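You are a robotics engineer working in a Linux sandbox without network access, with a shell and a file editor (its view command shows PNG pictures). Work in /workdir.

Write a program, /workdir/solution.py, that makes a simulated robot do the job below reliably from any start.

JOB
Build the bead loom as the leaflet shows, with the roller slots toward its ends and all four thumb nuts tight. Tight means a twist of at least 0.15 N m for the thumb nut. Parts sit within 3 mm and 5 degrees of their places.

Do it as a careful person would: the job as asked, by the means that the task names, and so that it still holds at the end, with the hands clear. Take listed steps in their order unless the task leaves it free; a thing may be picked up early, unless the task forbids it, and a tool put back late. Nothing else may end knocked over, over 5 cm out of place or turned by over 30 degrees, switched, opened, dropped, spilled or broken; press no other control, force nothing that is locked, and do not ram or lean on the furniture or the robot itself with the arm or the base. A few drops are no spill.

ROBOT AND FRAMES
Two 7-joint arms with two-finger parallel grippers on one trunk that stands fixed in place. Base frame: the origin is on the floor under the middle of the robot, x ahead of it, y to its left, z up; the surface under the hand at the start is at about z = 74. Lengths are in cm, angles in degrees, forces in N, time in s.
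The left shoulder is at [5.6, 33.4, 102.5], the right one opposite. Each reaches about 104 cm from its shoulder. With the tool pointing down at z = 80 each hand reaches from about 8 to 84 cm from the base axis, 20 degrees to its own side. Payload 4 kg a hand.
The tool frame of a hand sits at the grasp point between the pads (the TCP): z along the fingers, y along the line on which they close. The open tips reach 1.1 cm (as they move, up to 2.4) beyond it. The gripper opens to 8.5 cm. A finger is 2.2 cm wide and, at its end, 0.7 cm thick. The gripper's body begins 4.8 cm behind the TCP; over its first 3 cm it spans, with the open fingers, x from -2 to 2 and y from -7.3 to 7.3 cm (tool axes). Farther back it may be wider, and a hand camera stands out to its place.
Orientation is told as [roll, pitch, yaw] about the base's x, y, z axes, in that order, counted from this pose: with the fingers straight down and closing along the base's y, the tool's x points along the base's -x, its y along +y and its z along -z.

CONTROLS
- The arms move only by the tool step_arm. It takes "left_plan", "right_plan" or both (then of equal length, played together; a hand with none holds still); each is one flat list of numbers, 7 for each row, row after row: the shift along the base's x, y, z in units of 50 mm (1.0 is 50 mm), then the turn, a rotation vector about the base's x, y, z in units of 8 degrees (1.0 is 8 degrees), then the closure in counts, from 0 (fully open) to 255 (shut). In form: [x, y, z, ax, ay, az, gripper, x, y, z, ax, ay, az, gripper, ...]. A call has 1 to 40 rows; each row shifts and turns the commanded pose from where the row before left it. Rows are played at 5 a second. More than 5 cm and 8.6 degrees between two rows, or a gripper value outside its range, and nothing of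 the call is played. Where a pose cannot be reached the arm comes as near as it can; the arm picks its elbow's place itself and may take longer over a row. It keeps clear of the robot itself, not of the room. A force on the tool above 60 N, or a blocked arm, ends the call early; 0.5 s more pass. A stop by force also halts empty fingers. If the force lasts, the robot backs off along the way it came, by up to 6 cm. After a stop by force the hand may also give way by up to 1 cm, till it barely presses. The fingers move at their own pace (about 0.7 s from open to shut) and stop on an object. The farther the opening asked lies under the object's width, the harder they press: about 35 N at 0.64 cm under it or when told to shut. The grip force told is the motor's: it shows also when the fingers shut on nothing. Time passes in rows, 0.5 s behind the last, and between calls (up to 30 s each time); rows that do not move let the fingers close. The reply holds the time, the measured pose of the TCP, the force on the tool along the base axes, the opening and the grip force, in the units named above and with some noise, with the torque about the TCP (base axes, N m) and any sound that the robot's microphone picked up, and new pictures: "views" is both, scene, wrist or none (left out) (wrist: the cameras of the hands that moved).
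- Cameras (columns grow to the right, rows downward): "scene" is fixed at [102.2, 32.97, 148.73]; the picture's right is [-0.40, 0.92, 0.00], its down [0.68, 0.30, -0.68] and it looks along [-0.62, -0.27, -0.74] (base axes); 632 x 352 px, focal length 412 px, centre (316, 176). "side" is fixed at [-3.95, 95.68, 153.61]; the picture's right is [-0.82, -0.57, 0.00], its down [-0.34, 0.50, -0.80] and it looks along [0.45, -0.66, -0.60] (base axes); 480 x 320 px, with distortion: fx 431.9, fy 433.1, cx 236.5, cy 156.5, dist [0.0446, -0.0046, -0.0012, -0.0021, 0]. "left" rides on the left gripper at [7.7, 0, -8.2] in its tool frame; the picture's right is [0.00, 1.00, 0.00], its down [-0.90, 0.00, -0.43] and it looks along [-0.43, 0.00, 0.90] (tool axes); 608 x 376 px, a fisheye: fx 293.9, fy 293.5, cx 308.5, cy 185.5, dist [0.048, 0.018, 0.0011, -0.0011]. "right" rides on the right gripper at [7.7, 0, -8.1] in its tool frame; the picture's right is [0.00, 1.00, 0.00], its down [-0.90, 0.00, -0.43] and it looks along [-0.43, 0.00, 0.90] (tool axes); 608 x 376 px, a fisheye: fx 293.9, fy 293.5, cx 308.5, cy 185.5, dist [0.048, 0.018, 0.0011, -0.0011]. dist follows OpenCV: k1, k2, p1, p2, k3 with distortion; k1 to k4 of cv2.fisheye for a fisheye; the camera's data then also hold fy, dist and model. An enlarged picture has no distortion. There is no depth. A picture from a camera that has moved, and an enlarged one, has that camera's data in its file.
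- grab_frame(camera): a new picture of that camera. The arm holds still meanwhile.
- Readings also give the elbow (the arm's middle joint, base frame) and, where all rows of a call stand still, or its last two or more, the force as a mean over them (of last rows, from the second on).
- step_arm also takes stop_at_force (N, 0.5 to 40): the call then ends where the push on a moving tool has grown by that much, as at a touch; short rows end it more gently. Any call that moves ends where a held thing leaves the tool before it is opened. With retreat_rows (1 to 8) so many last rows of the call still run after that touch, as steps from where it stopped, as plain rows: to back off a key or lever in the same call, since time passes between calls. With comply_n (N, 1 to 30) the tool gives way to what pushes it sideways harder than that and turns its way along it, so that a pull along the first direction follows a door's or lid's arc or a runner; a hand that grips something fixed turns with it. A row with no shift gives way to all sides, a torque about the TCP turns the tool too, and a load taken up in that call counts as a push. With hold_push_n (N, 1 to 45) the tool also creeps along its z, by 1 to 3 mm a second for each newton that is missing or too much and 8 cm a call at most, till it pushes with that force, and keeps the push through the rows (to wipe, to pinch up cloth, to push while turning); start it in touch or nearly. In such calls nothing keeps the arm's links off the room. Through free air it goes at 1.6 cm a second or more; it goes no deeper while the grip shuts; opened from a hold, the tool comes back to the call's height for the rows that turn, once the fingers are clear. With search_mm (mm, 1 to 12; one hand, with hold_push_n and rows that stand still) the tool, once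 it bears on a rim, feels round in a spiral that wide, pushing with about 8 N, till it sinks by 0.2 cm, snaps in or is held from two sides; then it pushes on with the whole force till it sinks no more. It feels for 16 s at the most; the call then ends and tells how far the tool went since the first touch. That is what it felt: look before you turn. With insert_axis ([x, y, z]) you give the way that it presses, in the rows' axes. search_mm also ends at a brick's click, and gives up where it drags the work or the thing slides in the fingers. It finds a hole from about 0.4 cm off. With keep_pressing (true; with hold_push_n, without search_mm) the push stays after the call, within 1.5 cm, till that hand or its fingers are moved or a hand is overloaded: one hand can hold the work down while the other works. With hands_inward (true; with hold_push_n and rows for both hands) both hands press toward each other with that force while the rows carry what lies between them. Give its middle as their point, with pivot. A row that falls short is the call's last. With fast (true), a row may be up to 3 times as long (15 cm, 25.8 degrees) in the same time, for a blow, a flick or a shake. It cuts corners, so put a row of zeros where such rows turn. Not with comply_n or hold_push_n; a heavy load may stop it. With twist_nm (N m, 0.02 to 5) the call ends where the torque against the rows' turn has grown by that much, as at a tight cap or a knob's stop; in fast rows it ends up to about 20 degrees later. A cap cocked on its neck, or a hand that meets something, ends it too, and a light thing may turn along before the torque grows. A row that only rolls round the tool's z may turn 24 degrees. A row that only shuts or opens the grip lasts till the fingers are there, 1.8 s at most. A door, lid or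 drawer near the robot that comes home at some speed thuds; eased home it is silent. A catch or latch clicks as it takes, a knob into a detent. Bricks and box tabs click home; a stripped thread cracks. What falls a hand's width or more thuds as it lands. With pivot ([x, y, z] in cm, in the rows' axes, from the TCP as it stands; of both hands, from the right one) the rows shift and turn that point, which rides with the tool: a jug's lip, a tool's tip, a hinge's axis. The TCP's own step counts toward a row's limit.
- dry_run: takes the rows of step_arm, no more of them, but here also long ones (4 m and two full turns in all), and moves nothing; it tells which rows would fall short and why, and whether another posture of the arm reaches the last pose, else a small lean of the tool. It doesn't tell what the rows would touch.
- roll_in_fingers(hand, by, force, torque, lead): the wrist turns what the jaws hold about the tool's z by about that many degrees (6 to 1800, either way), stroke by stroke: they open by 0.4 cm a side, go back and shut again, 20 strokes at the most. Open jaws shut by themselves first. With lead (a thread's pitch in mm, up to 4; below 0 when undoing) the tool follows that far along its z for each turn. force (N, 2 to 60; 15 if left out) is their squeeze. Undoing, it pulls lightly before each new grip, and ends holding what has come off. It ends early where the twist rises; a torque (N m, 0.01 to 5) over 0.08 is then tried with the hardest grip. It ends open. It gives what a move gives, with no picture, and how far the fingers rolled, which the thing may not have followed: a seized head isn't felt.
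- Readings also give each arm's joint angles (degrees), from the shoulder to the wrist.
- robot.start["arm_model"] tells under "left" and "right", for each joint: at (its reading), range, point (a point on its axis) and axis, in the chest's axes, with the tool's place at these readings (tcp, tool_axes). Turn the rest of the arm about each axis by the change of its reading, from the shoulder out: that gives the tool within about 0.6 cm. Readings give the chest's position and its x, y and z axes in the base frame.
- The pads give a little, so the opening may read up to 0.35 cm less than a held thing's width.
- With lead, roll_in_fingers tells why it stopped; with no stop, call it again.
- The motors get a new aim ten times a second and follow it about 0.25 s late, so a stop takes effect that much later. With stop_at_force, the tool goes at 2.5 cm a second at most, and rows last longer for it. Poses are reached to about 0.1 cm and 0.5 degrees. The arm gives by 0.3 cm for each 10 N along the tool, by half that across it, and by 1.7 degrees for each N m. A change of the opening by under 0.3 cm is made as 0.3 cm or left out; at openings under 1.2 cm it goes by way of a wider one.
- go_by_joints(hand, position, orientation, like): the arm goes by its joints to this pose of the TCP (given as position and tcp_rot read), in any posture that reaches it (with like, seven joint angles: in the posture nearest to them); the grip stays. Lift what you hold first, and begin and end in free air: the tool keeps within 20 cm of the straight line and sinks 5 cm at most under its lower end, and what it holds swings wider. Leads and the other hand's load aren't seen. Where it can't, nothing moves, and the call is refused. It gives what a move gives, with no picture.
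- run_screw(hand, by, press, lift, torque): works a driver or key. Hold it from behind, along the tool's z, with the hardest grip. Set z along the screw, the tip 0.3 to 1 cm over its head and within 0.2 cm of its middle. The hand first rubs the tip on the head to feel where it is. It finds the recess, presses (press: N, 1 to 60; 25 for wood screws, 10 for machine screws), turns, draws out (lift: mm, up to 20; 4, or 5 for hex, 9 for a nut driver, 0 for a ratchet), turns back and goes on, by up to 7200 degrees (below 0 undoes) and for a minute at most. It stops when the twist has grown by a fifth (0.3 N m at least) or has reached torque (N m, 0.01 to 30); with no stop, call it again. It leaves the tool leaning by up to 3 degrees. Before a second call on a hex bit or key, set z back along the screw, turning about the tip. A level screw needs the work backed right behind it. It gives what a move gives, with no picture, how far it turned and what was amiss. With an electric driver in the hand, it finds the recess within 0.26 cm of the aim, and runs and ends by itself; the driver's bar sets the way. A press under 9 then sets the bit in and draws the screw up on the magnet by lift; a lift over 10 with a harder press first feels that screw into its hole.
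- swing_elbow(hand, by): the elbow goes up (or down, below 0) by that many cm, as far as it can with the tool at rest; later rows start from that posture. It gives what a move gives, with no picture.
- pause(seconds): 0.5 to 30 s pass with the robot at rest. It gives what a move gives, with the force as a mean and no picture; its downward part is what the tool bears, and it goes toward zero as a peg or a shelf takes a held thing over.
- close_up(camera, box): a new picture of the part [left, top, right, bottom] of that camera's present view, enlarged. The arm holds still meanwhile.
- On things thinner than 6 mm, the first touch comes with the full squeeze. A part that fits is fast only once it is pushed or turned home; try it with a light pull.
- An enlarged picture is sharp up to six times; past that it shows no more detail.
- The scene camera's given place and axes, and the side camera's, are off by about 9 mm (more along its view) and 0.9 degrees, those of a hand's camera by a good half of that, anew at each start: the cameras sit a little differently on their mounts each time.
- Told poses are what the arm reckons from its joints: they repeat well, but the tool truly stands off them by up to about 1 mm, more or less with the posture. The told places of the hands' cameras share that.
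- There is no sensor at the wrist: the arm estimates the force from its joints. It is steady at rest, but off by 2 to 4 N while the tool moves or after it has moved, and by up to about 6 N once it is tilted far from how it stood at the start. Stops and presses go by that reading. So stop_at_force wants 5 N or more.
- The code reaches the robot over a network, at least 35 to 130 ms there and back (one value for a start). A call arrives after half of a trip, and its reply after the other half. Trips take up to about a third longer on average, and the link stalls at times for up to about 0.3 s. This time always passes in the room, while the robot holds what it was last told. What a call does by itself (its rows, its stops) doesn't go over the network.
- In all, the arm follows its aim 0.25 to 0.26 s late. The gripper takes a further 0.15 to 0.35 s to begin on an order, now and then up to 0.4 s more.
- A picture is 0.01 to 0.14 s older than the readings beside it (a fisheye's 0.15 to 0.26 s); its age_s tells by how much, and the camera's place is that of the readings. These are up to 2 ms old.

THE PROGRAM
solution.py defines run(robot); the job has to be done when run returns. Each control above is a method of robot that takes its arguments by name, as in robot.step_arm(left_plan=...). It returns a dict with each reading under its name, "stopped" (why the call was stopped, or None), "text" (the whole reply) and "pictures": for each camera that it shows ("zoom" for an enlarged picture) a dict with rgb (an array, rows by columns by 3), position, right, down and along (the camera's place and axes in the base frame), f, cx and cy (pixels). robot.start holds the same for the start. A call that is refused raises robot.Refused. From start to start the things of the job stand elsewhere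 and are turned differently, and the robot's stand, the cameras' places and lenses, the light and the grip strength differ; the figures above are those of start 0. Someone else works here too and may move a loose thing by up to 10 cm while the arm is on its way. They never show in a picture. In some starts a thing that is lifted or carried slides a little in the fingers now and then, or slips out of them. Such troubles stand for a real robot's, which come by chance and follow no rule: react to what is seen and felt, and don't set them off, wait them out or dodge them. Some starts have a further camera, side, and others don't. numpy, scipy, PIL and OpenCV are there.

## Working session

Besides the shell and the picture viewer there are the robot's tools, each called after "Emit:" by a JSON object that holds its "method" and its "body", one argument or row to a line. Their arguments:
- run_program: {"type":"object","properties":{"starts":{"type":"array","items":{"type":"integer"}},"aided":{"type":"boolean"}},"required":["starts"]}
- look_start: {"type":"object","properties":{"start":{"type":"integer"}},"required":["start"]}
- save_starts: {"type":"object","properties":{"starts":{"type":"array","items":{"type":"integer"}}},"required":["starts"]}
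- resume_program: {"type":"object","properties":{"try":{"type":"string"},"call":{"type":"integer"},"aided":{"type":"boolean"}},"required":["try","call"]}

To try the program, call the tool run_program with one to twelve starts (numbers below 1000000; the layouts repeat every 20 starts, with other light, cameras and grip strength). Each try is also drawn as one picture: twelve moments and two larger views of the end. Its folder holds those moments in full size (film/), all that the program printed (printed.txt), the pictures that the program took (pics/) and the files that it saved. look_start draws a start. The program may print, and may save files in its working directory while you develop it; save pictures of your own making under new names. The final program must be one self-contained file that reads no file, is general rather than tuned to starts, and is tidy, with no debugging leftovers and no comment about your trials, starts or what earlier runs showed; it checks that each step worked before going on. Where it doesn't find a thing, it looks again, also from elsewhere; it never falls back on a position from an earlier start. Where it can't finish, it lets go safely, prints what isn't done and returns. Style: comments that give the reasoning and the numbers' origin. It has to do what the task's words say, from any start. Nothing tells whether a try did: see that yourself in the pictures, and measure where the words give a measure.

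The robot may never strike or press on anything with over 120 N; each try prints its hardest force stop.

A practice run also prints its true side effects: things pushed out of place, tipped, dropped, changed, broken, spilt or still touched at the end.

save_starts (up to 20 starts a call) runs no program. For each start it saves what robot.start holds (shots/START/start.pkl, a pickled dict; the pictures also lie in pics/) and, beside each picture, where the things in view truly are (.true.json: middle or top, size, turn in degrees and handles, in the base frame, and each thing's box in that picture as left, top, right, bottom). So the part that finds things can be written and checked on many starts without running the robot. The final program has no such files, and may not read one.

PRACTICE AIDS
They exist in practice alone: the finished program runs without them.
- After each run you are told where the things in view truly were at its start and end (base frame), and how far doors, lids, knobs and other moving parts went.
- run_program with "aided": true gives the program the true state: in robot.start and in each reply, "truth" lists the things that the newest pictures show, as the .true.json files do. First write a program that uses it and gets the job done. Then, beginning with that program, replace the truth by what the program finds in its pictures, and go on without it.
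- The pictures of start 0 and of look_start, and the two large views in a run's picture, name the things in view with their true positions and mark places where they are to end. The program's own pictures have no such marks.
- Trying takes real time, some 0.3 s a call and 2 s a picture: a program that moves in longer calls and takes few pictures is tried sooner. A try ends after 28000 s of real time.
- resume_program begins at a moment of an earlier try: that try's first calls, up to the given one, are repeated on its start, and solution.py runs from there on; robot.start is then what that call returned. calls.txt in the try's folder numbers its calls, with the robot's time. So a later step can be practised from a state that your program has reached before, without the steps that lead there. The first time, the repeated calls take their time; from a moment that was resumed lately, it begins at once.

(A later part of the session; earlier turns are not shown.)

```bash
cd /workdir && cat src/a_geom.py src/b_view.py src/c_fit.py
```

```text
from contextlib import suppress
from functools import cached_property, lru_cache, partial
from itertools import product

import cv2
import numpy as np
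from scipy.optimize import least_squares, linear_sum_assignment
from scipy.spatial.transform import Rotation

X, Y, UP = np.eye(3)


class Trouble(Exception):
    """Something went otherwise than meant, near this point if one is known. A fresh look and a new try may cure it."""

    def __init__(self, what, near=None):
        super().__init__(what)
        self.near = near


# ---------------------------------------------------------------------------
# Poses: 4 x 4 matrices, lengths in cm, angles in degrees
# ---------------------------------------------------------------------------

def pose(position=(0, 0, 0), axes=None):
    T = np.eye(4)
    T[:3, 3] = position
    if axes is not None:
        T[:3, :3] = axes
    return T


def turn(x=0.0, y=0.0, z=0.0):
    """The pose that only turns, by this rotation vector."""
    return pose(axes=cv2.Rodrigues(np.radians([float(x), float(y), float(z)]))[0])


def shift(x=0.0, y=0.0, z=0.0):
    return pose((x, y, z))


def nudge(six):
    """A small motion: three shifts, then a rotation vector."""
    return shift(*six[:3]) @ turn(*six[3:6])


def inverse(T):
    return np.linalg.inv(T)


def rigid(T):
    """The pose with its axes squared up again, so that rounding errors don't pile up along a chain of fits."""
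    return pose(T[:3, 3], Rotation.from_matrix(T[:3, :3]).as_matrix())


def apply(T, points):
    return np.asarray(points, float) @ T[:3, :3].T + T[:3, 3]


def turn_between(A, B):
    """The rotation vector, in base axes, that takes A's axes to B's."""
    return Rotation.from_matrix(B[:3, :3] @ A[:3, :3].T).as_rotvec(degrees=True)


def gap(A, B):
    """How far two poses lie apart: (cm, degrees)."""
    return norm(A[:3, 3] - B[:3, 3]), norm(turn_between(A, B))


def norm(v):
    return float(np.linalg.norm(v))


def unit(v):
    return v / np.maximum(np.linalg.norm(v, axis=-1, keepdims=True), 1e-12)


def bearing(v):
    return np.degrees(np.arctan2(v[..., 1], v[..., 0]))


def wrap(degrees):
    return (degrees + 180.0) % 360.0 - 180.0


def angle(a, b):
    """The angle between unit vectors."""
    return np.degrees(np.arccos(np.clip((a * b).sum(-1), -1, 1)))


# ---------------------------------------------------------------------------
# Shapes: the edges that a camera can see, and convex solids that hide them
# ---------------------------------------------------------------------------

class Shape:
    """edges: rows of (end, end, normal, normal, (sharp, 0, 0)); solids: arrays of planes (n, d), inside n.p <= d."""

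    def __init__(self, edges=(), solids=(), corners=()):
        self.edges = np.array(edges, float).reshape(-1, 5, 3)
        self.solids = list(solids)
        self.corners = np.array(corners, float).reshape(-1, 3)

    def __add__(self, other):
        return Shape(np.vstack([self.edges, other.edges]), self.solids + other.solids,
                     np.vstack([self.corners, other.corners]))

    def moved(self, T):
        edges = self.edges.copy()
        edges[:, :2] = apply(T, edges[:, :2])
        edges[:, 2:4] = edges[:, 2:4] @ T[:3, :3].T
        solids = []
        for planes in self.solids:
            n = planes[:, :3] @ T[:3, :3].T
            solids.append(np.c_[n, planes[:, 3] + n @ T[:3, 3]])
        return Shape(edges, solids, apply(T, self.corners))

    def contains(self, points, margin=0.0):
        """Which points lie in one of the solids, or within the margin of it."""
        return np.any([(points @ s[:, :3].T - s[:, 3]).max(1) < margin for s in self.solids], axis=0)

    def only_edges(self):
        return Shape(self.edges)

    def only_solids(self):
        return Shape((), self.solids, self.corners)


def loft(rings, smooth=False):
    """A body through outlines of equally many corners, each counter-clockwise about the way they are stacked.

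    Its solid is right only if it is convex. Smooth sides show just where they form the silhouette.
    """
    rings = np.array(rings, float)
    axis = unit(rings[-1].mean(0) - rings[0].mean(0))
    ahead = np.roll(rings, -1, 1)
    sides = unit(np.cross(ahead[:-1] - rings[:-1], rings[1:] - rings[:-1]))
    caps = np.broadcast_to(axis, rings[0].shape)
    faces = [-caps, *sides, caps]
    edges = []
    for k in range(len(rings)):
        for i in range(rings.shape[1]):
            edges.append([rings[k, i], ahead[k, i], faces[k][i], faces[k + 1][i], (1, 0, 0)])
            if k < len(sides):
                edges.append([rings[k, i], rings[k + 1, i], sides[k, i - 1], sides[k, i], (not smooth, 0, 0)])
    normals = np.vstack([sides.reshape(-1, 3), -axis, axis])
    through = np.vstack([rings[:-1].reshape(-1, 3), rings[0, 0], rings[-1, 0]])
    return Shape(edges, [np.c_[normals, (normals * through).sum(1)]], rings.reshape(-1, 3))


def box(x, y, z):
    """A block over three (from, to) spans."""
    return loft([oblong(x, y, h) for h in z])


def lathe(profile, sides=32):
    """A round or many-sided body about z, from (radius, height) pairs."""
    a = np.arange(sides) * 2 * np.pi / sides
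    return loft([np.c_[r * np.cos(a), r * np.sin(a), np.full(sides, h)] for r, h in profile], smooth=True)


def plate(outline, thickness):
    """A plate about y = 0 from a counter-clockwise outline in (x, z)."""
    return loft([[(x, y, z) for x, z in outline] for y in (thickness / 2, -thickness / 2)])


def rim(points, normal=UP):
    """The edge of a hole in a face, or of a picture on it."""
    points = np.array(points, float)
    return Shape([[a, b, normal, normal, (1, 0, 0)] for a, b in zip(points, np.roll(points, -1, 0))])


def oblong(x, y, z):
    return [(x[0], y[0], z), (x[1], y[0], z), (x[1], y[1], z), (x[0], y[1], z)]


def circle(x, y, z, radius, sides=20):
    a = np.arange(sides) * 2 * np.pi / sides
    return np.c_[x + radius * np.cos(a), y + radius * np.sin(a), np.full(sides, z)]


def hidden(eye, points, solids, slack=0.06):
    """Which points have a solid between them and the eye. The slack keeps a point from hiding behind its own face."""
    if not len(solids) or not len(points):
        return np.zeros(len(points), bool)
    ray = points - eye
    end = 1 - slack / np.linalg.norm(ray, axis=1)
    planes, firsts = np.vstack(solids), np.cumsum([0] + [len(s) for s in solids[:-1]])
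    rate = ray @ planes[:, :3].T
    rate[np.abs(rate) < 1e-9] = 1e-9
    t = (planes[:, 3] - 0.004 - planes[:, :3] @ eye) / rate
    enter = np.maximum.reduceat(np.where(rate < 0, t, 0), firsts, axis=1)
    leave = np.minimum.reduceat(np.where(rate > 0, t, 1), firsts, axis=1)
    return ((enter < leave) & (enter < end[:, None]) & (leave > 0)).any(1)


def edge_points(shape, eye, spacing, others=()):
    """Points along the shape's edges that the eye sees, and the edges' directions there."""
    a, b, n1, n2, flags = shape.edges.transpose(1, 0, 2)
    sight = unit(eye - (a + b) / 2)
    f1, f2 = (n1 * sight).sum(1), (n2 * sight).sum(1)
    shown = np.where(flags[:, 0] > 0, np.maximum(f1, f2) > 0.02, f1 * f2 < 0)
    a, b = a[shown], b[shown]
    length = np.linalg.norm(b - a, axis=1)
    marks = np.arange(spacing / 2, length.sum(), spacing)
    ends = np.cumsum(length)
    which = np.searchsorted(ends, marks)
    along = (b - a)[which] / length[which, None]
    points = b[which] - along * (ends[which] - marks)[:, None]
    seen = ~hidden(eye, points, [*shape.solids, *others])
    return points[seen], along[seen]


# ---------------------------------------------------------------------------
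# Pictures, and fitting shapes to their edges
# ---------------------------------------------------------------------------

def told_pose(picture):
    axes = np.column_stack([picture['right'], picture['down'], picture['along']])
    return pose(picture['position'], Rotation.from_matrix(axes).as_matrix())


class View:
    """A picture, its camera's pose and lens, and the solids of the hand that stand in its way."""

    def __init__(self, picture, camera, blockers=()):
        self.picture, self.rgb = picture, np.ascontiguousarray(picture['rgb'])
        self.height, self.width = self.rgb.shape[:2]
        self.pose = camera
        self.focal = np.array([picture['f'], picture.get('fy', picture['f'])], float)
        self.fisheye = picture['dist'] if picture.get('model') == 'fisheye' else None
        self.centre = np.array([picture['cx'], picture['cy']], float) - 0.5   # told from the first pixel's corner
        self.blockers = list(blockers)
        # Edges are sought in the square root of the brightness, so that those in shade count too.
        self.tones = cv2.GaussianBlur(16 * np.sqrt(self.rgb.astype(np.float32) + 4), (0, 0), 0.7)
        self.tensors = {}

    @property
    def eye(self):
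        return self.pose[:3, 3]

    def image_of(self, local):
        """Pixels of points given in the camera's own axes."""
        if self.fisheye is None:
            return self.centre + self.focal * local[..., :2] / np.maximum(local[..., 2:], 1e-3)
        radius = np.maximum(np.linalg.norm(local[..., :2], axis=-1, keepdims=True), 1e-9)
        off_axis = np.arctan2(radius, local[..., 2:])
        bent = off_axis * (1 + np.polyval([*self.fisheye[3::-1], 0], off_axis ** 2))
        return self.centre + self.focal * local[..., :2] * bent / radius

    def project(self, points):
        return self.image_of(apply(inverse(self.pose), points))

    def inside(self, pixels, margin=0):
        return ((pixels[..., 0] >= margin) & (pixels[..., 0] <= self.width - 1 - margin)
                & (pixels[..., 1] >= margin) & (pixels[..., 1] <= self.height - 1 - margin))

    def sees(self, points, others=()):
        return self.inside(self.project(points), 2) & ~hidden(self.eye, points, [*self.blockers, *others])

    def sample(self, image, pixels):
        """The image's values at an array of pixels of any shape; remap takes at most 32767 to a side."""
        flat = pixels.reshape(-1, 2).astype(np.float32)
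        block = np.resize(flat, (len(flat) // 1024 + 1, 1024, 2))
        values = cv2.remap(image, block, None, cv2.INTER_LINEAR, borderMode=cv2.BORDER_REPLICATE)
        return values.reshape(-1, *image.shape[2:])[:len(flat)].reshape(*pixels.shape[:-1], *image.shape[2:])

    @cached_property
    def tints(self):
        """Masks of the kit's colours. They are told against the table's grey, which takes out the colour cast.

        The limits are logarithms of red over green and of green over blue, set wide round what each material shows.
        """
        r, g, b = np.log(cv2.GaussianBlur(self.rgb.astype(np.float32), (0, 0), 1) + 4).transpose(2, 0, 1)
        red, yellow = r - g, g - b
        grey = (np.abs(red) < 0.15) & (np.abs(yellow) < 0.15) & (g > np.log(70))
        if grey.any():
            red, yellow, g = (a - np.median(a[grey]) for a in (red, yellow, g))
        bright = np.exp(g)
        masks = {'grey': (np.abs(red) < 0.1) & (np.abs(yellow) < 0.11) & (bright > 0.4),
                 'teal': red < -0.2,
                 'brass': (yellow > 0.3) | (yellow > 0.08) & (bright > 1.4),    # a glint is nearly white
                 'light wood': (red > 0.06) & (yellow > 0.13) & (bright > 0.35),
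                 'dark wood': (red > 0.08) & (yellow < 0.33) & (bright < 0.95)}
        return {name: mask.astype(np.float32) for name, mask in masks.items()}

    def shows(self, colour, points):
        return self.sample(self.tints[colour], self.project(points)) > 0.4

    def steps(self, pixels, normals, reach):
        """How steeply the colour changes across each edge point, at whole pixels from -reach to reach."""
        offsets = np.arange(-reach - 1, reach + 2)
        line = pixels[:, None] + offsets[None, :, None] * normals[:, None]
        beside = normals[:, None, ::-1] * [1.5, -1.5]
        profile = sum(self.sample(self.tones, line + k * beside) for k in (-1, 0, 1)) / 3
        return np.linalg.norm(profile[:, 2:] - profile[:, :-2], axis=2) / 2

    def edge_tensor(self, blur):
        """For each pixel the products (xx, yy, xy) of the edge's unit normal, times how clear the edge is."""
        blur = max(round(2 * blur) / 2, 0.5)
        if blur not in self.tensors:
            gx, gy = (cv2.Sobel(self.tones, cv2.CV_32F, i, 1 - i, scale=1 / 8) for i in (1, 0))
            tensor = np.dstack([(gx * gx).sum(2), (gy * gy).sum(2), (gx * gy).sum(2)])
            tensor /= tensor[..., :1] + tensor[..., 1:2] + (CLEAR_EDGE * 0.7) ** 2
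            self.tensors[blur] = cv2.GaussianBlur(tensor, (0, 0), blur)
        return self.tensors[blur]


class Outline:
    """The visible edge points of one shape in one view."""

    def __init__(self, view, shape, T, others=(), pixels_apart=5.0):
        back = inverse(T)
        self.view = view
        self.scale = view.focal[0] / norm(view.eye - T[:3, 3])   # pixels per cm
        solids = Shape((), [*view.blockers, *others]).moved(back).solids
        points, along = edge_points(shape, apply(back, view.eye), pixels_apart / self.scale, solids)
        pixels = view.project(apply(T, points))
        tangent = view.project(apply(T, points + 0.01 * along)) - pixels
        # An edge that points at the camera has no direction in the picture.
        keep = view.inside(pixels, 3) & (np.linalg.norm(tangent, axis=1) > 0.003 * self.scale)
        self.points, self.pixels = points[keep], pixels[keep]
        self.normals = unit(tangent[keep])[:, ::-1] * [1, -1]

    def match(self, reach):
        """For each point the likeliest edge within reach: its offset in pixels, and a weight (0 for none)."""
        if not len(self.points):
            return np.zeros(0), np.zeros(0)
        steep = self.view.steps(self.pixels, self.normals, reach + 1)
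        before, middle, after = steep[:, :-2], steep[:, 1:-1], steep[:, 2:]
        offsets = np.arange(-reach, reach + 1)
        worth = np.where((middle >= before) & (middle > after) & (middle > FAINTEST_EDGE), middle, 0)
        worth = np.sqrt(np.minimum(worth, 4 * CLEAR_EDGE)) * np.exp(-(offsets / (0.9 * reach)) ** 2)
        rows, best = np.arange(len(worth)), worth.argmax(1)
        b, m, a = before[rows, best], middle[rows, best], after[rows, best]
        between = np.clip((a - b) / np.maximum(2 * (2 * m - a - b), 1e-6), -0.5, 0.5)
        return offsets[best] + between, np.where(worth[rows, best] > 0, np.minimum(m / CLEAR_EDGE, 1), 0)


FAINTEST_EDGE = 1.5    # tone steps per pixel: the grain of a plain face stays below this
CLEAR_EDGE = 6.0       # from here on an edge has full weight
LIKELY = 0.6           # a real thing shows at least this share of its edges
SURE = 0.82            # and a wrong pose less than this


def adjust(terms, spread, reach, rounds=5):
    """Finds the numbers x (zero at first, each about as uncertain as its spread) that lay shapes on their edges.

    A term is (view, shape, others, place); place(x) gives the camera's and the shape's pose. Edges are sought
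    within reach (cm) at first and ever nearer then. Returns x, the edges' share that was found, and the outlines.
    """
    spread = np.asarray(spread, float)
    x = np.zeros(len(spread))
    for level in range(rounds + 1):
        outlines, offsets, weights, widths, slopes = [], [], [], [], []
        for view, shape, others, place in terms:
            view.pose, T = place(x)
            outline = Outline(view, shape, T, others)
            last = max(0.05 * outline.scale, 2.0)    # neither the shapes nor the pictures are truer than this
            first = max(reach * outline.scale, last)
            width = int(round(first * (last / first) ** min(level / (rounds - 1), 1)))
            offset, weight = outline.match(width)
            slope = np.zeros((len(offset), len(x)))
            for i, step in enumerate(1e-3 * np.eye(len(x))):
                camera, moved = place(x + step)
                pixels = view.image_of(apply(inverse(camera) @ moved, outline.points))
                slope[:, i] = ((pixels - outline.pixels) * outline.normals).sum(1) / 1e-3
            outlines.append(outline)
            offsets.append(offset), weights.append(weight), slopes.append(slope)
            widths.append(np.full(len(offset), width))
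        offset, weight, width, slope = map(np.concatenate, (offsets, weights, widths, slopes))
        if len(offset) < 12:
            return x, 0.0, outlines
        if level == rounds:
            return x, float(np.mean(np.minimum(2 * weight, 1) * (np.abs(offset) < 0.65 * width))), outlines
        step = np.zeros(len(x))
        for tolerance in (1.0, 0.6, 0.4, 0.3, 0.3):
            # Points far off the fit belong to other edges and lose their say. Neighbouring points share
            # their errors, so each counts as if it were good to just 1.5 pixels.
            say = weight / (1 + ((slope @ step - offset) / (tolerance * width + 0.3)) ** 2) ** 2 / 1.5 ** 2
            step = np.linalg.solve(slope.T @ (slope * say[:, None]) + np.diag(spread ** -2.0),
                                   slope.T @ (say * offset) - x / spread ** 2)
        x = x + step


class Match:
    """A shape's pose as fitted, the share of its edges that was found there, and on how many points that rests."""

    def __init__(self, T, share, outlines):
        self.pose, self.share, self.outlines = rigid(T), share, outlines
        self.count = sum(len(o.points) for o in outlines)
        # Chance alone finds up to half of any outline, so only what lies beyond that speaks for the shape.
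        self.evidence = self.count * (share - 0.5)
        self.likely = share > LIKELY and self.count >= 20


def refine(views, shape, guess, spread, reach, others=(), frame=None):
    """Fits a pose near the guess. The spread (3 shifts, 3 turns) is told in frame; if left out, level at the guess."""
    frame = pose(guess[:3, 3]) if frame is None else frame
    rest = inverse(frame) @ guess
    terms = [(v, shape, others, lambda x, camera=v.pose: (camera, frame @ nudge(x) @ rest)) for v in views]
    x, share, outlines = adjust(terms, spread, reach)
    return Match(frame @ nudge(x) @ rest, share, outlines)


def support(view, shape, guess, moves, blur, others=()):
    """How well a picture's edges back each of many moved copies of the guess: the mean, and over how many points.

    moves is a stack of poses that act in the base frame; blur (cm) is about half the step between them.
    """
    outline = Outline(view, shape, guess, others)
    every = max(1, len(outline.points) // 80)
    points, normals = apply(guess, outline.points[::every]), outline.normals[::every]
    if len(points) < 6:
        return np.zeros(len(moves)), 0
    local = inverse(view.pose) @ moves
    pixels = view.image_of(points @ local[:, :3, :3].transpose(0, 2, 1) + local[:, None, :3, 3])
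    tensor = view.sample(view.edge_tensor(blur * outline.scale), pixels)
    across = (tensor * np.c_[normals ** 2, 2 * normals.prod(1)]).sum(2)
    along = tensor[..., 0] + tensor[..., 1] - across
    return ((across - 0.5 * along) * view.inside(pixels)).mean(1), len(outline.points)


def sweep(views, shape, guess, moves, blur, others=(), best=3):
    """Of many moved copies of the guess, the few distinct ones that the pictures back best."""
    backing = sum(np.multiply(*support(view, shape, guess, moves, blur, others)) for view in views)
    probes = apply(guess, shape.corners[:: max(1, len(shape.corners) // 8)])
    chosen = []
    for i in np.argsort(-backing)[:300]:
        if all(np.abs(apply(moves[i], probes) - apply(moves[j], probes)).max() > 5 * blur for j in chosen):
            chosen.append(i)
            if len(chosen) == best:
                break
    return [moves[i] @ guess for i in chosen]


def grid(frame, spans, steps):
    """Moves over +-spans (3 shifts, 3 turns) in the given frame, as poses that act in the base frame."""
    ranges = [np.arange(-np.ceil(s / d), np.ceil(s / d) + 1) * d for s, d in zip(spans, steps)]
    six = np.stack(np.meshgrid(*ranges, indexing='ij'), -1).reshape(-1, 6)
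    moves = np.tile(np.eye(4), (len(six), 1, 1))
    moves[:, :3, :3] = Rotation.from_rotvec(six[:, 3:], degrees=True).as_matrix()
    moves[:, :3, 3] = six[:, :3]
    return frame @ moves @ inverse(frame)


def locate(views, shape, guess, spans, spread, others=(), frame=None):
    """Searches +-spans round the guess (3 shifts, 3 turns, in frame) and fits the shape where it matches best."""
    frame = pose(guess[:3, 3]) if frame is None else frame
    radius = np.linalg.norm(apply(inverse(frame) @ guess, shape.corners), axis=1).max()
    step = 0.1
    while True:
        steps = np.array([step] * 3 + [np.degrees(1.5 * step / radius)] * 3)
        if np.prod(2 * np.ceil(np.asarray(spans) / steps) + 1) < 6000:
            break
        step *= 1.15
    starts = sweep(views, shape, guess, grid(frame, spans, steps), step / 2, others)
    fits = [refine(views, shape, T, spread, max(1.5 * step, 0.2), others, T @ inverse(guess) @ frame) for T in starts]
    return max(fits, key=lambda match: match.share * min(1.0, match.count / max(fits[0].count, 1)) ** 0.5)
```

```bash
cd /workdir && cat src/d_parts.py src/e_hand.py
```

```text
# ---------------------------------------------------------------------------
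# The kit and what stands round it, measured in enlarged pictures
# ---------------------------------------------------------------------------

MORTISE_X, MORTISE_Y = 10.8, 4.0          # the mortises' middles, from the base's middle
BASE_TOP = 2.0
CHEEK_TOP, TENON, STUD = 6.0, 1.2, 1.8    # over the shoulder, under it, and over the cheek's top
SLOT_X, STUD_X = 1.6, -1.6                # along the cheek, from its middle
SLOT_DEPTH = 2.4
ROLLER_RADIUS, NECK_RADIUS = 1.17, 0.4
COMB_TOP, SPRING_TOP = 1.1, 1.8
NUT_TOP, NUT_FLATS = 2.0, 2.6
FIRST_THREAD = 0.6                        # over its seat a nut meets its thread, which has a pitch of 0.1 cm


def base_shape():
    """Origin under its middle, x along it."""
    shape = box((-15, 15), (-6.2, 6.2), (0, BASE_TOP))
    for x, y in product((-MORTISE_X, MORTISE_X), (-MORTISE_Y, MORTISE_Y)):
        shape += rim(oblong((x - 2.05, x + 2.05), (y - 0.65, y + 0.65), BASE_TOP))
    return shape


def cheek_shape():
    """Origin in the middle of its shoulder, x toward the slot. The tenon gets no edges: mostly it is sunk."""
    top, floor, near, far = CHEEK_TOP, CHEEK_TOP - SLOT_DEPTH, SLOT_X - 0.475, SLOT_X + 0.475
    prong = [(3.2, 0), (3.2, top - 0.8), (2.8, top), (far + 0.2, top), (far, top - 0.3)]
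    back = [(near, top - 0.3), (near - 0.2, top), (-3.2, top), (-3.2, 0)]
    shape = plate([*prong, (far, floor), (near, floor), *back], 1.2).only_edges()
    for piece in ([*prong, (far, 0)], [(near, 0), *back], [(-3.2, 0), (3.2, 0), (3.2, floor), (-3.2, floor)]):
        shape += plate(piece, 1.2).only_solids()
    stud = lathe([(0.29, top), (0.29, top + STUD - 0.1), (0.2, top + STUD)], 16).moved(shift(STUD_X))
    return shape + stud + box((-2, 2), (-0.6, 0.6), (-TENON, 0)).only_solids()


def roller_shape():
    """Origin in its middle, x along it."""
    def drum(start, end):
        r = ROLLER_RADIUS
        return lathe([(r - 0.1, start), (r, start + 0.1), (r, end - 0.1), (r - 0.1, end)], 24)
    end = lathe([(NECK_RADIUS, 3.25), (NECK_RADIUS, 4.75)], 16) + drum(4.75, 6.0)
    return (drum(-3.25, 3.25) + end + end.moved(turn(180))).moved(turn(y=90))


def comb_shape():
    """Origin under its middle, x along it. The spring has no steady outline and only hides things."""
    shape = box((-5.3, 5.3), (-1, 1), (0, COMB_TOP))
    for x in (-MORTISE_Y, MORTISE_Y):
        shape += rim(circle(x, 0, COMB_TOP, 0.39)) + rim(circle(x, 0, 0, 0.39), -UP)
    return shape + box((-2.4, 2.4), (-0.35, 0.35), (COMB_TOP, SPRING_TOP)).only_solids()


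def nut_shape():
    """Origin under its hub, x and y across flats of its twelve-sided head."""
    head = lathe([(1.35, 0.9), (1.35, NUT_TOP - 0.11), (1.2, NUT_TOP)], 12).moved(turn(z=15))
    return head + lathe([(0.8, 0), (0.8, 0.9)], 20) + rim(circle(0, 0, 0, 0.33), -UP)


LEAFLET_FACE = turn(y=-60)    # its x runs up the sheet, which leans back by 30 degrees


def leaflet_shape():
    """Origin in the middle of its foot, x to its back. The clearest edges are those of its view from above."""
    sheet = box((0, 30.3), (-21, 21), (-0.3, 0)) + rim(oblong((3.9, 9.6), (-19.3, -5.7), 0))
    stand = plate([(0.5, 0), (19.5, 0), (15.3, 26)], 40).only_solids()
    return sheet.moved(LEAFLET_FACE) + stand


class Kind:
    """One sort of thing.

    marks: points of it that show its colour, the first near its middle.
    rests: the ways it lies on a level face at z = 0, each as (pose, flips, yaws). flips counts the quarter turns
           to the way it is built in; yaws is the range of turns about the vertical that look different.
    twins: the turns that leave it as it is.
    holds: where the pads can take it, each as (point, closing axis, width, how far the tips pass the point, cost).
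           The cost is for a hold that is far from the middle or small; most of those are for a fallen part.
    entry: how far it has to be over its seat to hang free of everything.
    extra: what hands have to keep clear of besides its shape.
    """

    def __init__(self, name, shape, colour, marks, rests, twins=(np.eye(4),), holds=(), entry=0.0, extra=Shape()):
        self.name, self.shape, self.colour, self.marks = name, shape, colour, np.array(marks, float)
        self.rests, self.twins, self.holds, self.entry, self.bulk = rests, twins, holds, entry, shape + extra
        self.radius = np.linalg.norm((shape.corners - self.marks[0])[:, :2], axis=1).max()

    @cached_property
    def probes(self):
        """Where it can bear on something: its corners, and for a part also points along its edges, 0.8 cm apart."""
        along = [np.linspace(a, b, int(norm(b - a) / 0.8) + 2) for a, b in self.shape.edges[:, :2] if self.holds]
        points = np.vstack([self.shape.corners, *along])
        return points[np.unique(np.round(points / 0.8), axis=0, return_index=True)[1]]

    def flips(self, T):
        """The quarter turns that a part at this pose is from the way it is built in."""
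        ups = [(twin[:3, :3] @ rest[2, :3], flips) for rest, flips, _ in self.rests for twin in self.twins]
        return max(ups, key=lambda up: up[0] @ T[2, :3])[1]


AS_IT_IS = [(np.eye(4), 0, (0, 180))]

BASE = Kind('base', base_shape(), 'light wood', [(0, 0, 2), *oblong((-6, 6), (-5, 5), 2), (14, 0, 2), (-14, 0, 2)],
            AS_IT_IS)
RACK = Kind('cheek rack', box((-11, 11), (-3.6, 3.6), (0, 1.7)), 'dark wood',
            [(0, 0, 1), *oblong((-10.3, 10.3), (-3.4, 3.4), 1), *oblong((-5.6, 5.6), (-3.4, 3.4), 1)], AS_IT_IS)
REST = Kind('roller rest', box((-6, 6), (-6.5, 6.5), (0, 0.6)), 'dark wood',
            [(0, 0, 0.6), *oblong((-5, 5), (-5.5, 5.5), 0.6)], AS_IT_IS,
            extra=box((-4.7, 4.7), (-4.7, 4.7), (0, 1.0)))    # its rails, whichever way they run
LEAFLET = Kind('leaflet', leaflet_shape(), 'light wood',
               apply(LEAFLET_FACE, [(6.7, -12.5, 0), *oblong((5, 8.5), (-15, -10), 0), (6.7, 3, 0), (19, 15, 0)]),
               [(np.eye(4), 0, (-45, 45))],    # it is there to be read, so it faces the robot
               extra=plate([(-0.8, 0), (20, 0), (15, 27.4)], 43.4))    # 0.7 cm more, since its outline is faint

CHEEK = Kind('cheek', cheek_shape(), 'light wood', [(0, 0, 3), *oblong((-2.5, 2.6), (0, 0), 5)[:2], (0, 0, 5.5)],
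             [(shift(z=TENON), 0, (0, 360)),
              (shift(z=0.6) @ turn(90), 1, (0, 360)), (shift(z=0.6) @ turn(-90), 1, (0, 360)),
              (shift(z=3.2) @ turn(y=90), 1, (0, 360)), (shift(z=3.2) @ turn(y=-90), 1, (0, 360))],
             holds=[((0, 0, 4.2), Y, 1.2, 1.55, 0), ((0, 0, 3.6), X, 6.4, 0.8, 1.5), ((0, 0, 1.4), X, 6.4, 0.8, 2),
                    ((0, 0, 2.4), UP, CHEEK_TOP + TENON, 0.45, 3), ((-3.3, 0, 3), UP, CHEEK_TOP, 0.45, 4),
                    ((3.3, 0, 3), UP, CHEEK_TOP, 0.45, 5), ((0, 0, -1.3), X, 4.0, 0.45, 4),    # the tenon
                    ((STUD_X, 0, 7.35), X, 0.58, 0.45, 4)],                                    # the stud
             entry=TENON)
ROLLER = Kind('roller', roller_shape(), 'dark wood', [(0, 0, 0), (2.5, 0, 0), (-2.5, 0, 0), (5.4, 0, 0), (-5.4, 0, 0)],
              [(shift(z=ROLLER_RADIUS), 0, (0, 180)), (shift(z=6) @ turn(y=90), 1, (0, 1))],
              twins=(np.eye(4), turn(z=180)),
              holds=[((x, 0, 0), Y, 2 * ROLLER_RADIUS, 0.95, 0.4 * x) for x in (0, 1, 2, 5.2)],
              entry=SLOT_DEPTH - NECK_RADIUS + ROLLER_RADIUS)
COMB = Kind('comb', comb_shape(), 'teal', [(0, 0, 0.5), *oblong((-3, 3), (-0.6, 0.6), 0.5), (4.9, 0, 0.5), (-4.9, 0, 0.5)],
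            [(np.eye(4), 0, (0, 180)), (shift(z=5.3) @ turn(y=90), 1, (0, 360)),
             (shift(z=1) @ turn(90), 2, (0, 360)), (shift(z=1.45) @ turn(135), 2, (0, 360)),
             (shift(z=SPRING_TOP) @ turn(180), 2, (0, 180))],
            twins=(np.eye(4), turn(z=180)),
            holds=[((x, 0, 0.55), Y, 2.0, 0.35, 0.4 * x) for x in (0, 1.5, 3.8, 5.2)]
            + [((x, 0, 0.55), UP, COMB_TOP, 0.6, 0.4 * x) for x in (4.1, 5.2)], entry=STUD)
NUT = Kind('thumb nut', nut_shape(), 'brass', [(0, 0, 1.4), *oblong((-0.5, 0.5), (-0.5, 0.5), 1.4)],
           [(np.eye(4), 0, (0, 30)), (shift(z=NUT_FLATS / 2) @ turn(y=90), 1, (0, 360)),
            (shift(z=0.7) @ turn(y=60), 1, (0, 360)), (shift(z=NUT_TOP) @ turn(180), 2, (0, 30))],
           twins=[turn(z=a) for a in range(0, 360, 30)],
           holds=[((0, 0, 1.45), Y, NUT_FLATS, 1.1, 0), ((0, 0, 1), UP, NUT_TOP, 0.9, 2)],
           entry=STUD - COMB_TOP - FIRST_THREAD)


class Thing:
    """A thing at a pose. A part that is in doubt has to be inspected from nearby before it is taken."""

    def __init__(self, kind, T, in_doubt=False):
        self.kind, self.pose, self.in_doubt = kind, T, in_doubt

    @property
    def shape(self):
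        return self.kind.shape.moved(self.pose)

    @property
    def middle(self):
        return apply(self.pose, self.kind.marks[0])


def solids_of(things):
    return [solid for thing in things for solid in thing.shape.solids]


class Seat:
    """A place in the loom, told in the base's frame. It is done once its part was seen to sit right (a nut: tight)."""

    def __init__(self, kind, T):
        self.kind, self.pose, self.filled, self.done = kind, T, False, False
        self.landing = shift(z=FIRST_THREAD if kind is NUT else 0) @ T    # where the part comes to rest when let down

    def misfit(self, T):
        """How far a part at T, told in the base's frame, is from sitting here: (cm, degrees).

        A nut may be anywhere on its thread. A roller may be rolled any way, and lie either way round like a comb.
        """
        off = inverse(self.pose) @ T
        beside = norm(off[:3, 3] - UP * np.clip(off[2, 3], 0, self.landing[2, 3] - self.pose[2, 3]))
        if self.kind is NUT:
            return beside, angle(off[:3, 2], UP)
        if self.kind is ROLLER:
            return beside, min(angle(off[:3, 0], X), angle(off[:3, 0], -X))
        return beside, min(gap(off, twin)[1] for twin in self.kind.twins)


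def seats():
    """All twelve, in the leaflet's order. One end is the other turned round, with the slots toward the outside."""
    shoulder = BASE_TOP + 0.05    # the parts are seen to ride this much over what bears them
    top = shoulder + CHEEK_TOP
    one_end = {CHEEK: [shift(MORTISE_X, y, shoulder) for y in (-MORTISE_Y, MORTISE_Y)],
               ROLLER: [shift(MORTISE_X + SLOT_X, 0, top - SLOT_DEPTH + NECK_RADIUS) @ turn(z=90)],
               COMB: [shift(MORTISE_X + STUD_X, 0, top) @ turn(z=90)],
               NUT: [shift(MORTISE_X + STUD_X, y, top + COMB_TOP) for y in (-MORTISE_Y, MORTISE_Y)]}
    return [Seat(kind, turn(z=end) @ T) for kind, poses in one_end.items() for end in (0, 180) for T in poses]


# ---------------------------------------------------------------------------
# A hand
# ---------------------------------------------------------------------------

FINGERS_DOWN = pose(axes=np.diag([-1.0, 1.0, -1.0]))
FULLY_OPEN = 8.52
STILL = np.zeros(6)


def tool(position, yaw, pitch=0.0):
    """A tool pose. At yaw 0 the camera is on the robot's side; a positive pitch turns its view toward straight down."""
    return pose(position) @ turn(z=yaw) @ turn(y=pitch) @ FINGERS_DOWN


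def yaw_of(T):
    """The turn about the vertical that is left once the tool's lean is taken out."""
    R = T[:3, :3] @ FINGERS_DOWN[:3, :3]
    return float(np.degrees(np.arctan2(R[1, 0] - R[0, 1], R[0, 0] + R[1, 1])))


def lean_of(T):
    return angle(T[..., :3, 2], -UP)


def tip_reach(width):
    """How far the finger tips lie beyond the TCP at an opening; the pads were measured in the hand's own pictures."""
    return float(np.interp(width, [0, 1.33, 2.83, 5.24, 7.0, 8.53], [2.37, 2.35, 2.27, 1.97, 1.55, 1.06]))


def pads(width):
    """The two pads in the tool frame: 3.75 x 2.18 x 0.67 cm, with the tips' corners rounded by 0.49."""
    tip, a = tip_reach(width), np.radians(np.linspace(0, 90, 5))
    corner = np.c_[0.6 + 0.49 * np.cos(a), tip - 0.49 + 0.49 * np.sin(a)]
    pad = plate([(-1.09, tip - 3.75), (1.09, tip - 3.75), *corner, *(corner[::-1] * [-1, 1])], 0.67)
    ends = pad.edges[:, :2]
    pad.edges[(np.ptp(ends[..., 1], axis=1) > 0.1) & (ends[:, 0, 2] > tip - 1), 4, 0] = 0    # no edges in the rounding
    pad = pad.moved(shift(y=width / 2 + 0.335))
    return pad + pad.moved(turn(z=180))


def jaw_pieces(width, tip):
    """Both fingers and the palm as pairs of oblongs in the tool frame, measured in the other hand's pictures."""
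    side = width / 2
    levels = [oblong((-half, half), span, z) for half, span, z in [
        (2.0, (0, 4.0), -10.2), (2.0, (0.5, 6.3 + side / 4), -7.6),                          # links
        (1.45, (side, side + 3.1), tip - 4.65), (1.1, (side, side + 1.3), tip - 3.75),       # knuckle
        (1.1, (side, side + 1.25), tip - 0.65), (1.1, (side, side + 0.7), tip - 0.35),       # pad and its back
        (0.75, (side, side + 0.7), tip)]]
    finger = np.array(list(zip(levels, levels[1:])))
    return [*finger, *(finger * [-1, -1, 1]), np.array([oblong((-2, 2), (-3.8, 3.8), z) for z in (-10.2, -5.1)])]


@lru_cache(None)
def jaws(width):
    """Solids that enclose what the camera sees of its own hand, with 0.15 cm to spare."""
    pieces = jaw_pieces(width, tip_reach(width))
    return Shape((), [loft(piece).solids[0] + [0, 0, 0, 0.15] for piece in pieces])


@lru_cache(None)
def skin(opening, width):
    """Points on the outside of the whole hand at an opening, with the tips as far out as they come at width."""
    def faces(piece, spacing):
        points = np.array(piece, float)[:, [0, 1, 3, 2]].reshape(2, 2, 2, 3)
        for axis in range(3):
            first, last = np.split(points, 2, axis)
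            count = int(np.linalg.norm(last - first, axis=-1).max() / spacing) + 2
            points = np.concatenate([first + t * (last - first) for t in np.linspace(0, 1, count)], axis)
        inner = np.zeros(points.shape[:3], bool)
        inner[1:-1, 1:-1, 1:-1] = True
        return points[~inner]
    blocks = [((-4.5, 4.5), (-4.5, 4.5), (-36, -10.2)), ((-5.4, -3), (-2.5, 2.5), (-12.3, -8.3)),    # body
              ((6.5, 9.8), (-1.3, 1.3), (-12.7, -8)), ((3.3, 7.6), (-4.6, 4.6), (-17.2, -13.4))]     # camera
    return np.vstack([faces(p, 0.45 if p[0, 0, 2] > -4 else 0.9) for p in jaw_pieces(opening, tip_reach(width))]
                     + [faces([oblong(x, y, h) for h in z], 2.0) for x, y, z in blocks])


def way(A, B, spin, step, turn_step=8.0):
    """Poses along the straight line from A to B, turning by spin about the vertical; long ways ease in and out."""
    lean_change = turn_between(A, turn(z=-spin) @ B)
    count = int(np.ceil(max(gap(A, B)[0] / step, (abs(spin) + norm(lean_change)) / turn_step, 1)))
    shares = np.ones(count) if count < 3 else np.r_[0.5, np.ones(count - 1), 0.5]
    return [pose(A[:3, 3] + t * (B[:3, 3] - A[:3, 3]), (turn(z=t * spin) @ turn(*(t * lean_change)) @ A)[:3, :3])
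            for t in np.cumsum(shares) / shares.sum()]


def rows_through(poses):
    return [np.r_[B[:3, 3] - A[:3, 3], turn_between(A, B)] for A, B in zip(poses, poses[1:])]


class Hand:
    """One arm with its gripper and camera. load is the part that it holds, at its pose in the tool frame."""

    def __init__(self, robot, side):
        self.robot, self.side = robot, side
        self.sign = 1 if side == 'left' else -1
        self.closure, self.load, self.load_width = 0, None, None
        self.read(robot.start)
        self.aim = self.pose
        model = robot.start['arm_model'][side]
        joints = np.array(model['point']) + robot.start['chest position']
        self.shoulder = joints[1]
        self.upper_arm, self.lower_arm = norm(joints[3] - joints[1]), norm(joints[5] - joints[3])
        self.hand_length = norm(np.subtract(model['tcp'], model['point'][5]))
        self.lens = robot.start['pictures'][side]
        self.camera = inverse(self.pose) @ told_pose(self.lens)

    def read(self, reply):
        def value(name):
            return np.array(reply[f'{self.side}_{name}'], float)
        self.told = {'position': value('position').tolist(), 'orientation': value('tcp_rot').tolist()}
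        axes = Rotation.from_euler('xyz', value('tcp_rot'), degrees=True).as_matrix()
        self.pose = pose(value('position'), axes) @ FINGERS_DOWN
        self.force, self.joints = value('contact_force'), value('joint angles')
        self.width, self.squeeze = float(value('grip_width')), float(value('finger_force'))
        return reply

    # -- reach; these take one tool pose or a stack of them --

    def wrist(self, T):
        """From the shoulder to the wrist."""
        return T[..., :3, 3] - self.hand_length * T[..., :3, 2] - self.shoulder

    def forearm(self, T):
        """The way that the forearm points, with the elbow up."""
        wrist = self.wrist(T)
        span, along = np.linalg.norm(wrist, axis=-1, keepdims=True), unit(wrist)
        cos = np.clip((span ** 2 + self.lower_arm ** 2 - self.upper_arm ** 2) / (2 * span * self.lower_arm), -1, 1)
        return along * cos - unit(UP - along * along[..., 2:]) * np.sqrt(1 - cos ** 2)

    def winding(self, T):
        """How far the last joint is wound from its stop, 0 to 360 degrees.

        The stop lies where the camera points at the elbow. The elbow hangs outward, which is worth about 10 degrees.
        """
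        return (self.sign * bearing(np.einsum('...i,...ij->...j', -self.forearm(T), T[..., :3, :3])) + 10) % 360

    def strain(self, T):
        """What a pose costs the arm: 0 if it is easy, infinite if it is out of reach."""
        span, longest = np.linalg.norm(self.wrist(T), axis=-1), self.upper_arm + self.lower_arm
        bend, to_stop = angle(self.forearm(T), T[..., :3, 2]), np.abs(wrap(self.winding(T)))
        # The elbow folds to a span of 24.3 cm and the wrist bends by 117 degrees. A straight wrist swings wildly.
        # Beyond 24 cm on the other side the other hand is in the way.
        possible = ((span > 27) & (span < longest - 1.5) & (bend > 15) & (bend < 112) & (to_stop > 12)
                    & (self.sign * T[..., 1, 3] > -24) & (self.sign * (self.wrist(T) + self.shoulder)[..., 1] > -24))
        excess = [(span - longest + 6) / 4, (38 - span) / 8, (bend - 100) / 10, (35 - bend) / 10, (35 - to_stop) / 20]
        return np.where(possible, sum(np.maximum(e, 0) ** 2 for e in excess), np.inf)

    def spin(self, A, B):
        """The turn about the vertical that takes the tool from A, near where it is, to B without passing the stop."""
        wound = self.winding(A)
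        wound += 360 * round((180 - self.joints[6] - wound) / 360)
        wanted = self.sign * (self.winding(B) - wound) + wrap(bearing(self.wrist(B)) - bearing(self.wrist(A)))
        return wanted + wrap(yaw_of(B) - yaw_of(A) - wanted)

    def plan_of(self, rows):
        plan = np.c_[np.array(rows) / [5, 5, 5, 8, 8, 8], np.full(len(rows), self.closure)]
        return {f'{self.side}_plan': plan.ravel().tolist()}

    def can_reach(self, T):
        """The robot's own word on coming down to T from above."""
        above = shift(z=10) @ T
        rows = rows_through([self.aim, *way(self.aim, above, self.spin(self.aim, above), 15.0, 30.0), T])
        return f'{self.side} hand would fall short' not in self.robot.dry_run(**self.plan_of(rows))

    # -- moving --

    def play(self, rows, **options):
        """Plays rows of (shift, rotation vector), in as many calls as they need. Returns why it stopped, or None.

        Rows add to the commanded pose, which is not told, so it is counted along in aim. Joint friction keeps the
        tool up to 0.1 cm and 0.5 degrees off it, now this way and now that; so aim only leans toward the readings,
        and takes them over where the two have plainly parted.
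        """
        for i in range(0, len(rows), 40):
            part = rows[i:i + 40]
            stopped = self.read(self.robot.step_arm(**self.plan_of(part), **options))['stopped']
            for row in part:
                self.aim = pose(self.aim[:3, 3] + row[:3], (turn(*row[3:]) @ self.aim)[:3, :3])
            (off, turned), free = gap(self.aim, self.pose), abs(self.force[2]) < 4
            if stopped or off > (0.25 if free else 1.2) or turned > 1.5:
                self.aim = self.pose
            elif free and np.abs(part).sum() > 2:
                self.aim = pose(0.75 * self.aim[:3, 3] + 0.25 * self.pose[:3, 3],
                                (turn(*(0.25 * turn_between(self.aim, self.pose))) @ self.aim)[:3, :3])
            if self.load and self.width < self.load_width - 0.6:
                name, self.load = self.load.kind.name, None
                raise Trouble(f'a {name} slipped out of the fingers', self.pose[:3, 3])
            if stopped:
                return stopped
        return None

    def follow(self, poses, **options):
        """Goes through the poses and comes to rest at the last."""
        if not (np.abs(poses[-1][:3, 3] - self.shoulder) < 110).all():
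            raise Trouble('a reckoning led out of the room')
        stopped = self.play(rows_through([self.aim, *poses]) + [STILL], **options)
        off, turned = gap(self.pose, poses[-1])
        if off > 0.5 or turned > 3:
            raise Trouble(f'the {self.side} hand {"met something" if stopped else "fell short"}', self.pose[:3, 3])

    def go(self, T, step=3.0, **options):
        """Moves straight to a pose nearby, turning the shorter way."""
        self.follow(way(self.aim, T, wrap(yaw_of(T) - yaw_of(self.aim)), step), **options)

    def feel_to(self, T, step, force):
        """Moves toward T until it touches. Returns whether it did."""
        rows = rows_through([self.aim, *way(self.aim, T, wrap(yaw_of(T) - yaw_of(self.aim)), step)])
        return self.play(rows + [STILL], stop_at_force=force) is not None

    def roll(self, degrees, step, **options):
        """Turns the upright tool about itself, counter-clockwise from above. Returns whether it was stopped."""
        count = int(np.ceil(abs(degrees) / step))
        return count > 0 and self.play([np.r_[0, 0, 0, 0, 0, degrees / count]] * count, **options) is not None

    @property
    def tangled(self):
        """The shoulder has two postures, a half turn apart in joints 1 and 3. One of them soon meets joint 1's stop."""
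        return abs(self.joints[0]) > 100

    def untangle(self):
        """Changes to the shoulder's other posture if need be. The tool swings, so this is for free air."""
        if self.tangled and not self.load:
            like = [wrap(self.joints[0] + 180), -self.joints[1], wrap(self.joints[2] + 180), *self.joints[3:]]
            with suppress(self.robot.Refused):
                self.read(self.robot.go_by_joints(hand=self.side, like=[float(q) for q in like], **self.told))
            self.aim = self.pose

    def open_to(self, width):
        """Sets the closure for the rows to come."""
        self.closure = int(np.clip(round(255 * (1 - width / FULLY_OPEN)), 0, 255))

    def grip(self, width):
        self.open_to(width)
        self.play([STILL] * 3)

    def let_go(self, width):
        self.load = None
        self.grip(width)

    def body(self):
        """Points on the hand and its load in the tool frame, for the opening that it has and for the one asked."""
        widths = {round(self.width * 2) / 2, round(2 * FULLY_OPEN * (1 - self.closure / 255)) / 2}
        return np.vstack([skin(w, w) for w in widths] + ([self.load.shape.corners] if self.load else []))

    # -- looking --

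    def aimed_at(self, point, distance, yaw, pitch=0.0):
        """The tool pose that has this point in the middle of the camera's picture."""
        T = tool((0, 0, 0), yaw, pitch)
        T[:3, 3] = point - apply(T @ self.camera, [0, 0, distance])
        return T

    def view_of(self, picture):
        return View(picture, self.pose @ self.camera, jaws(round(self.width, 1)).moved(self.pose).solids)

    def look(self):
        return self.view_of(self.robot.grab_frame(camera=self.side)['pictures'][self.side])

    def enlarge(self, low, high):
        reply = self.robot.close_up(camera=self.side, box=[int(v) for v in (*low, *high)])
        return self.view_of(reply['pictures']['zoom'])

    def look_closely(self, points, margin):
        """An enlarged picture of these points and margin cm round them."""
        wide = self.view_of(self.lens)
        pixels = wide.project(points)
        extra = margin * wide.focal[0] / np.linalg.norm(points - wide.eye, axis=1).min()
        low = np.clip(pixels.min(0) - extra, 0, [wide.width - 60, wide.height - 60])
        return self.enlarge(low, np.clip(pixels.max(0) + extra, low + 60, [wide.width, wide.height]))
```

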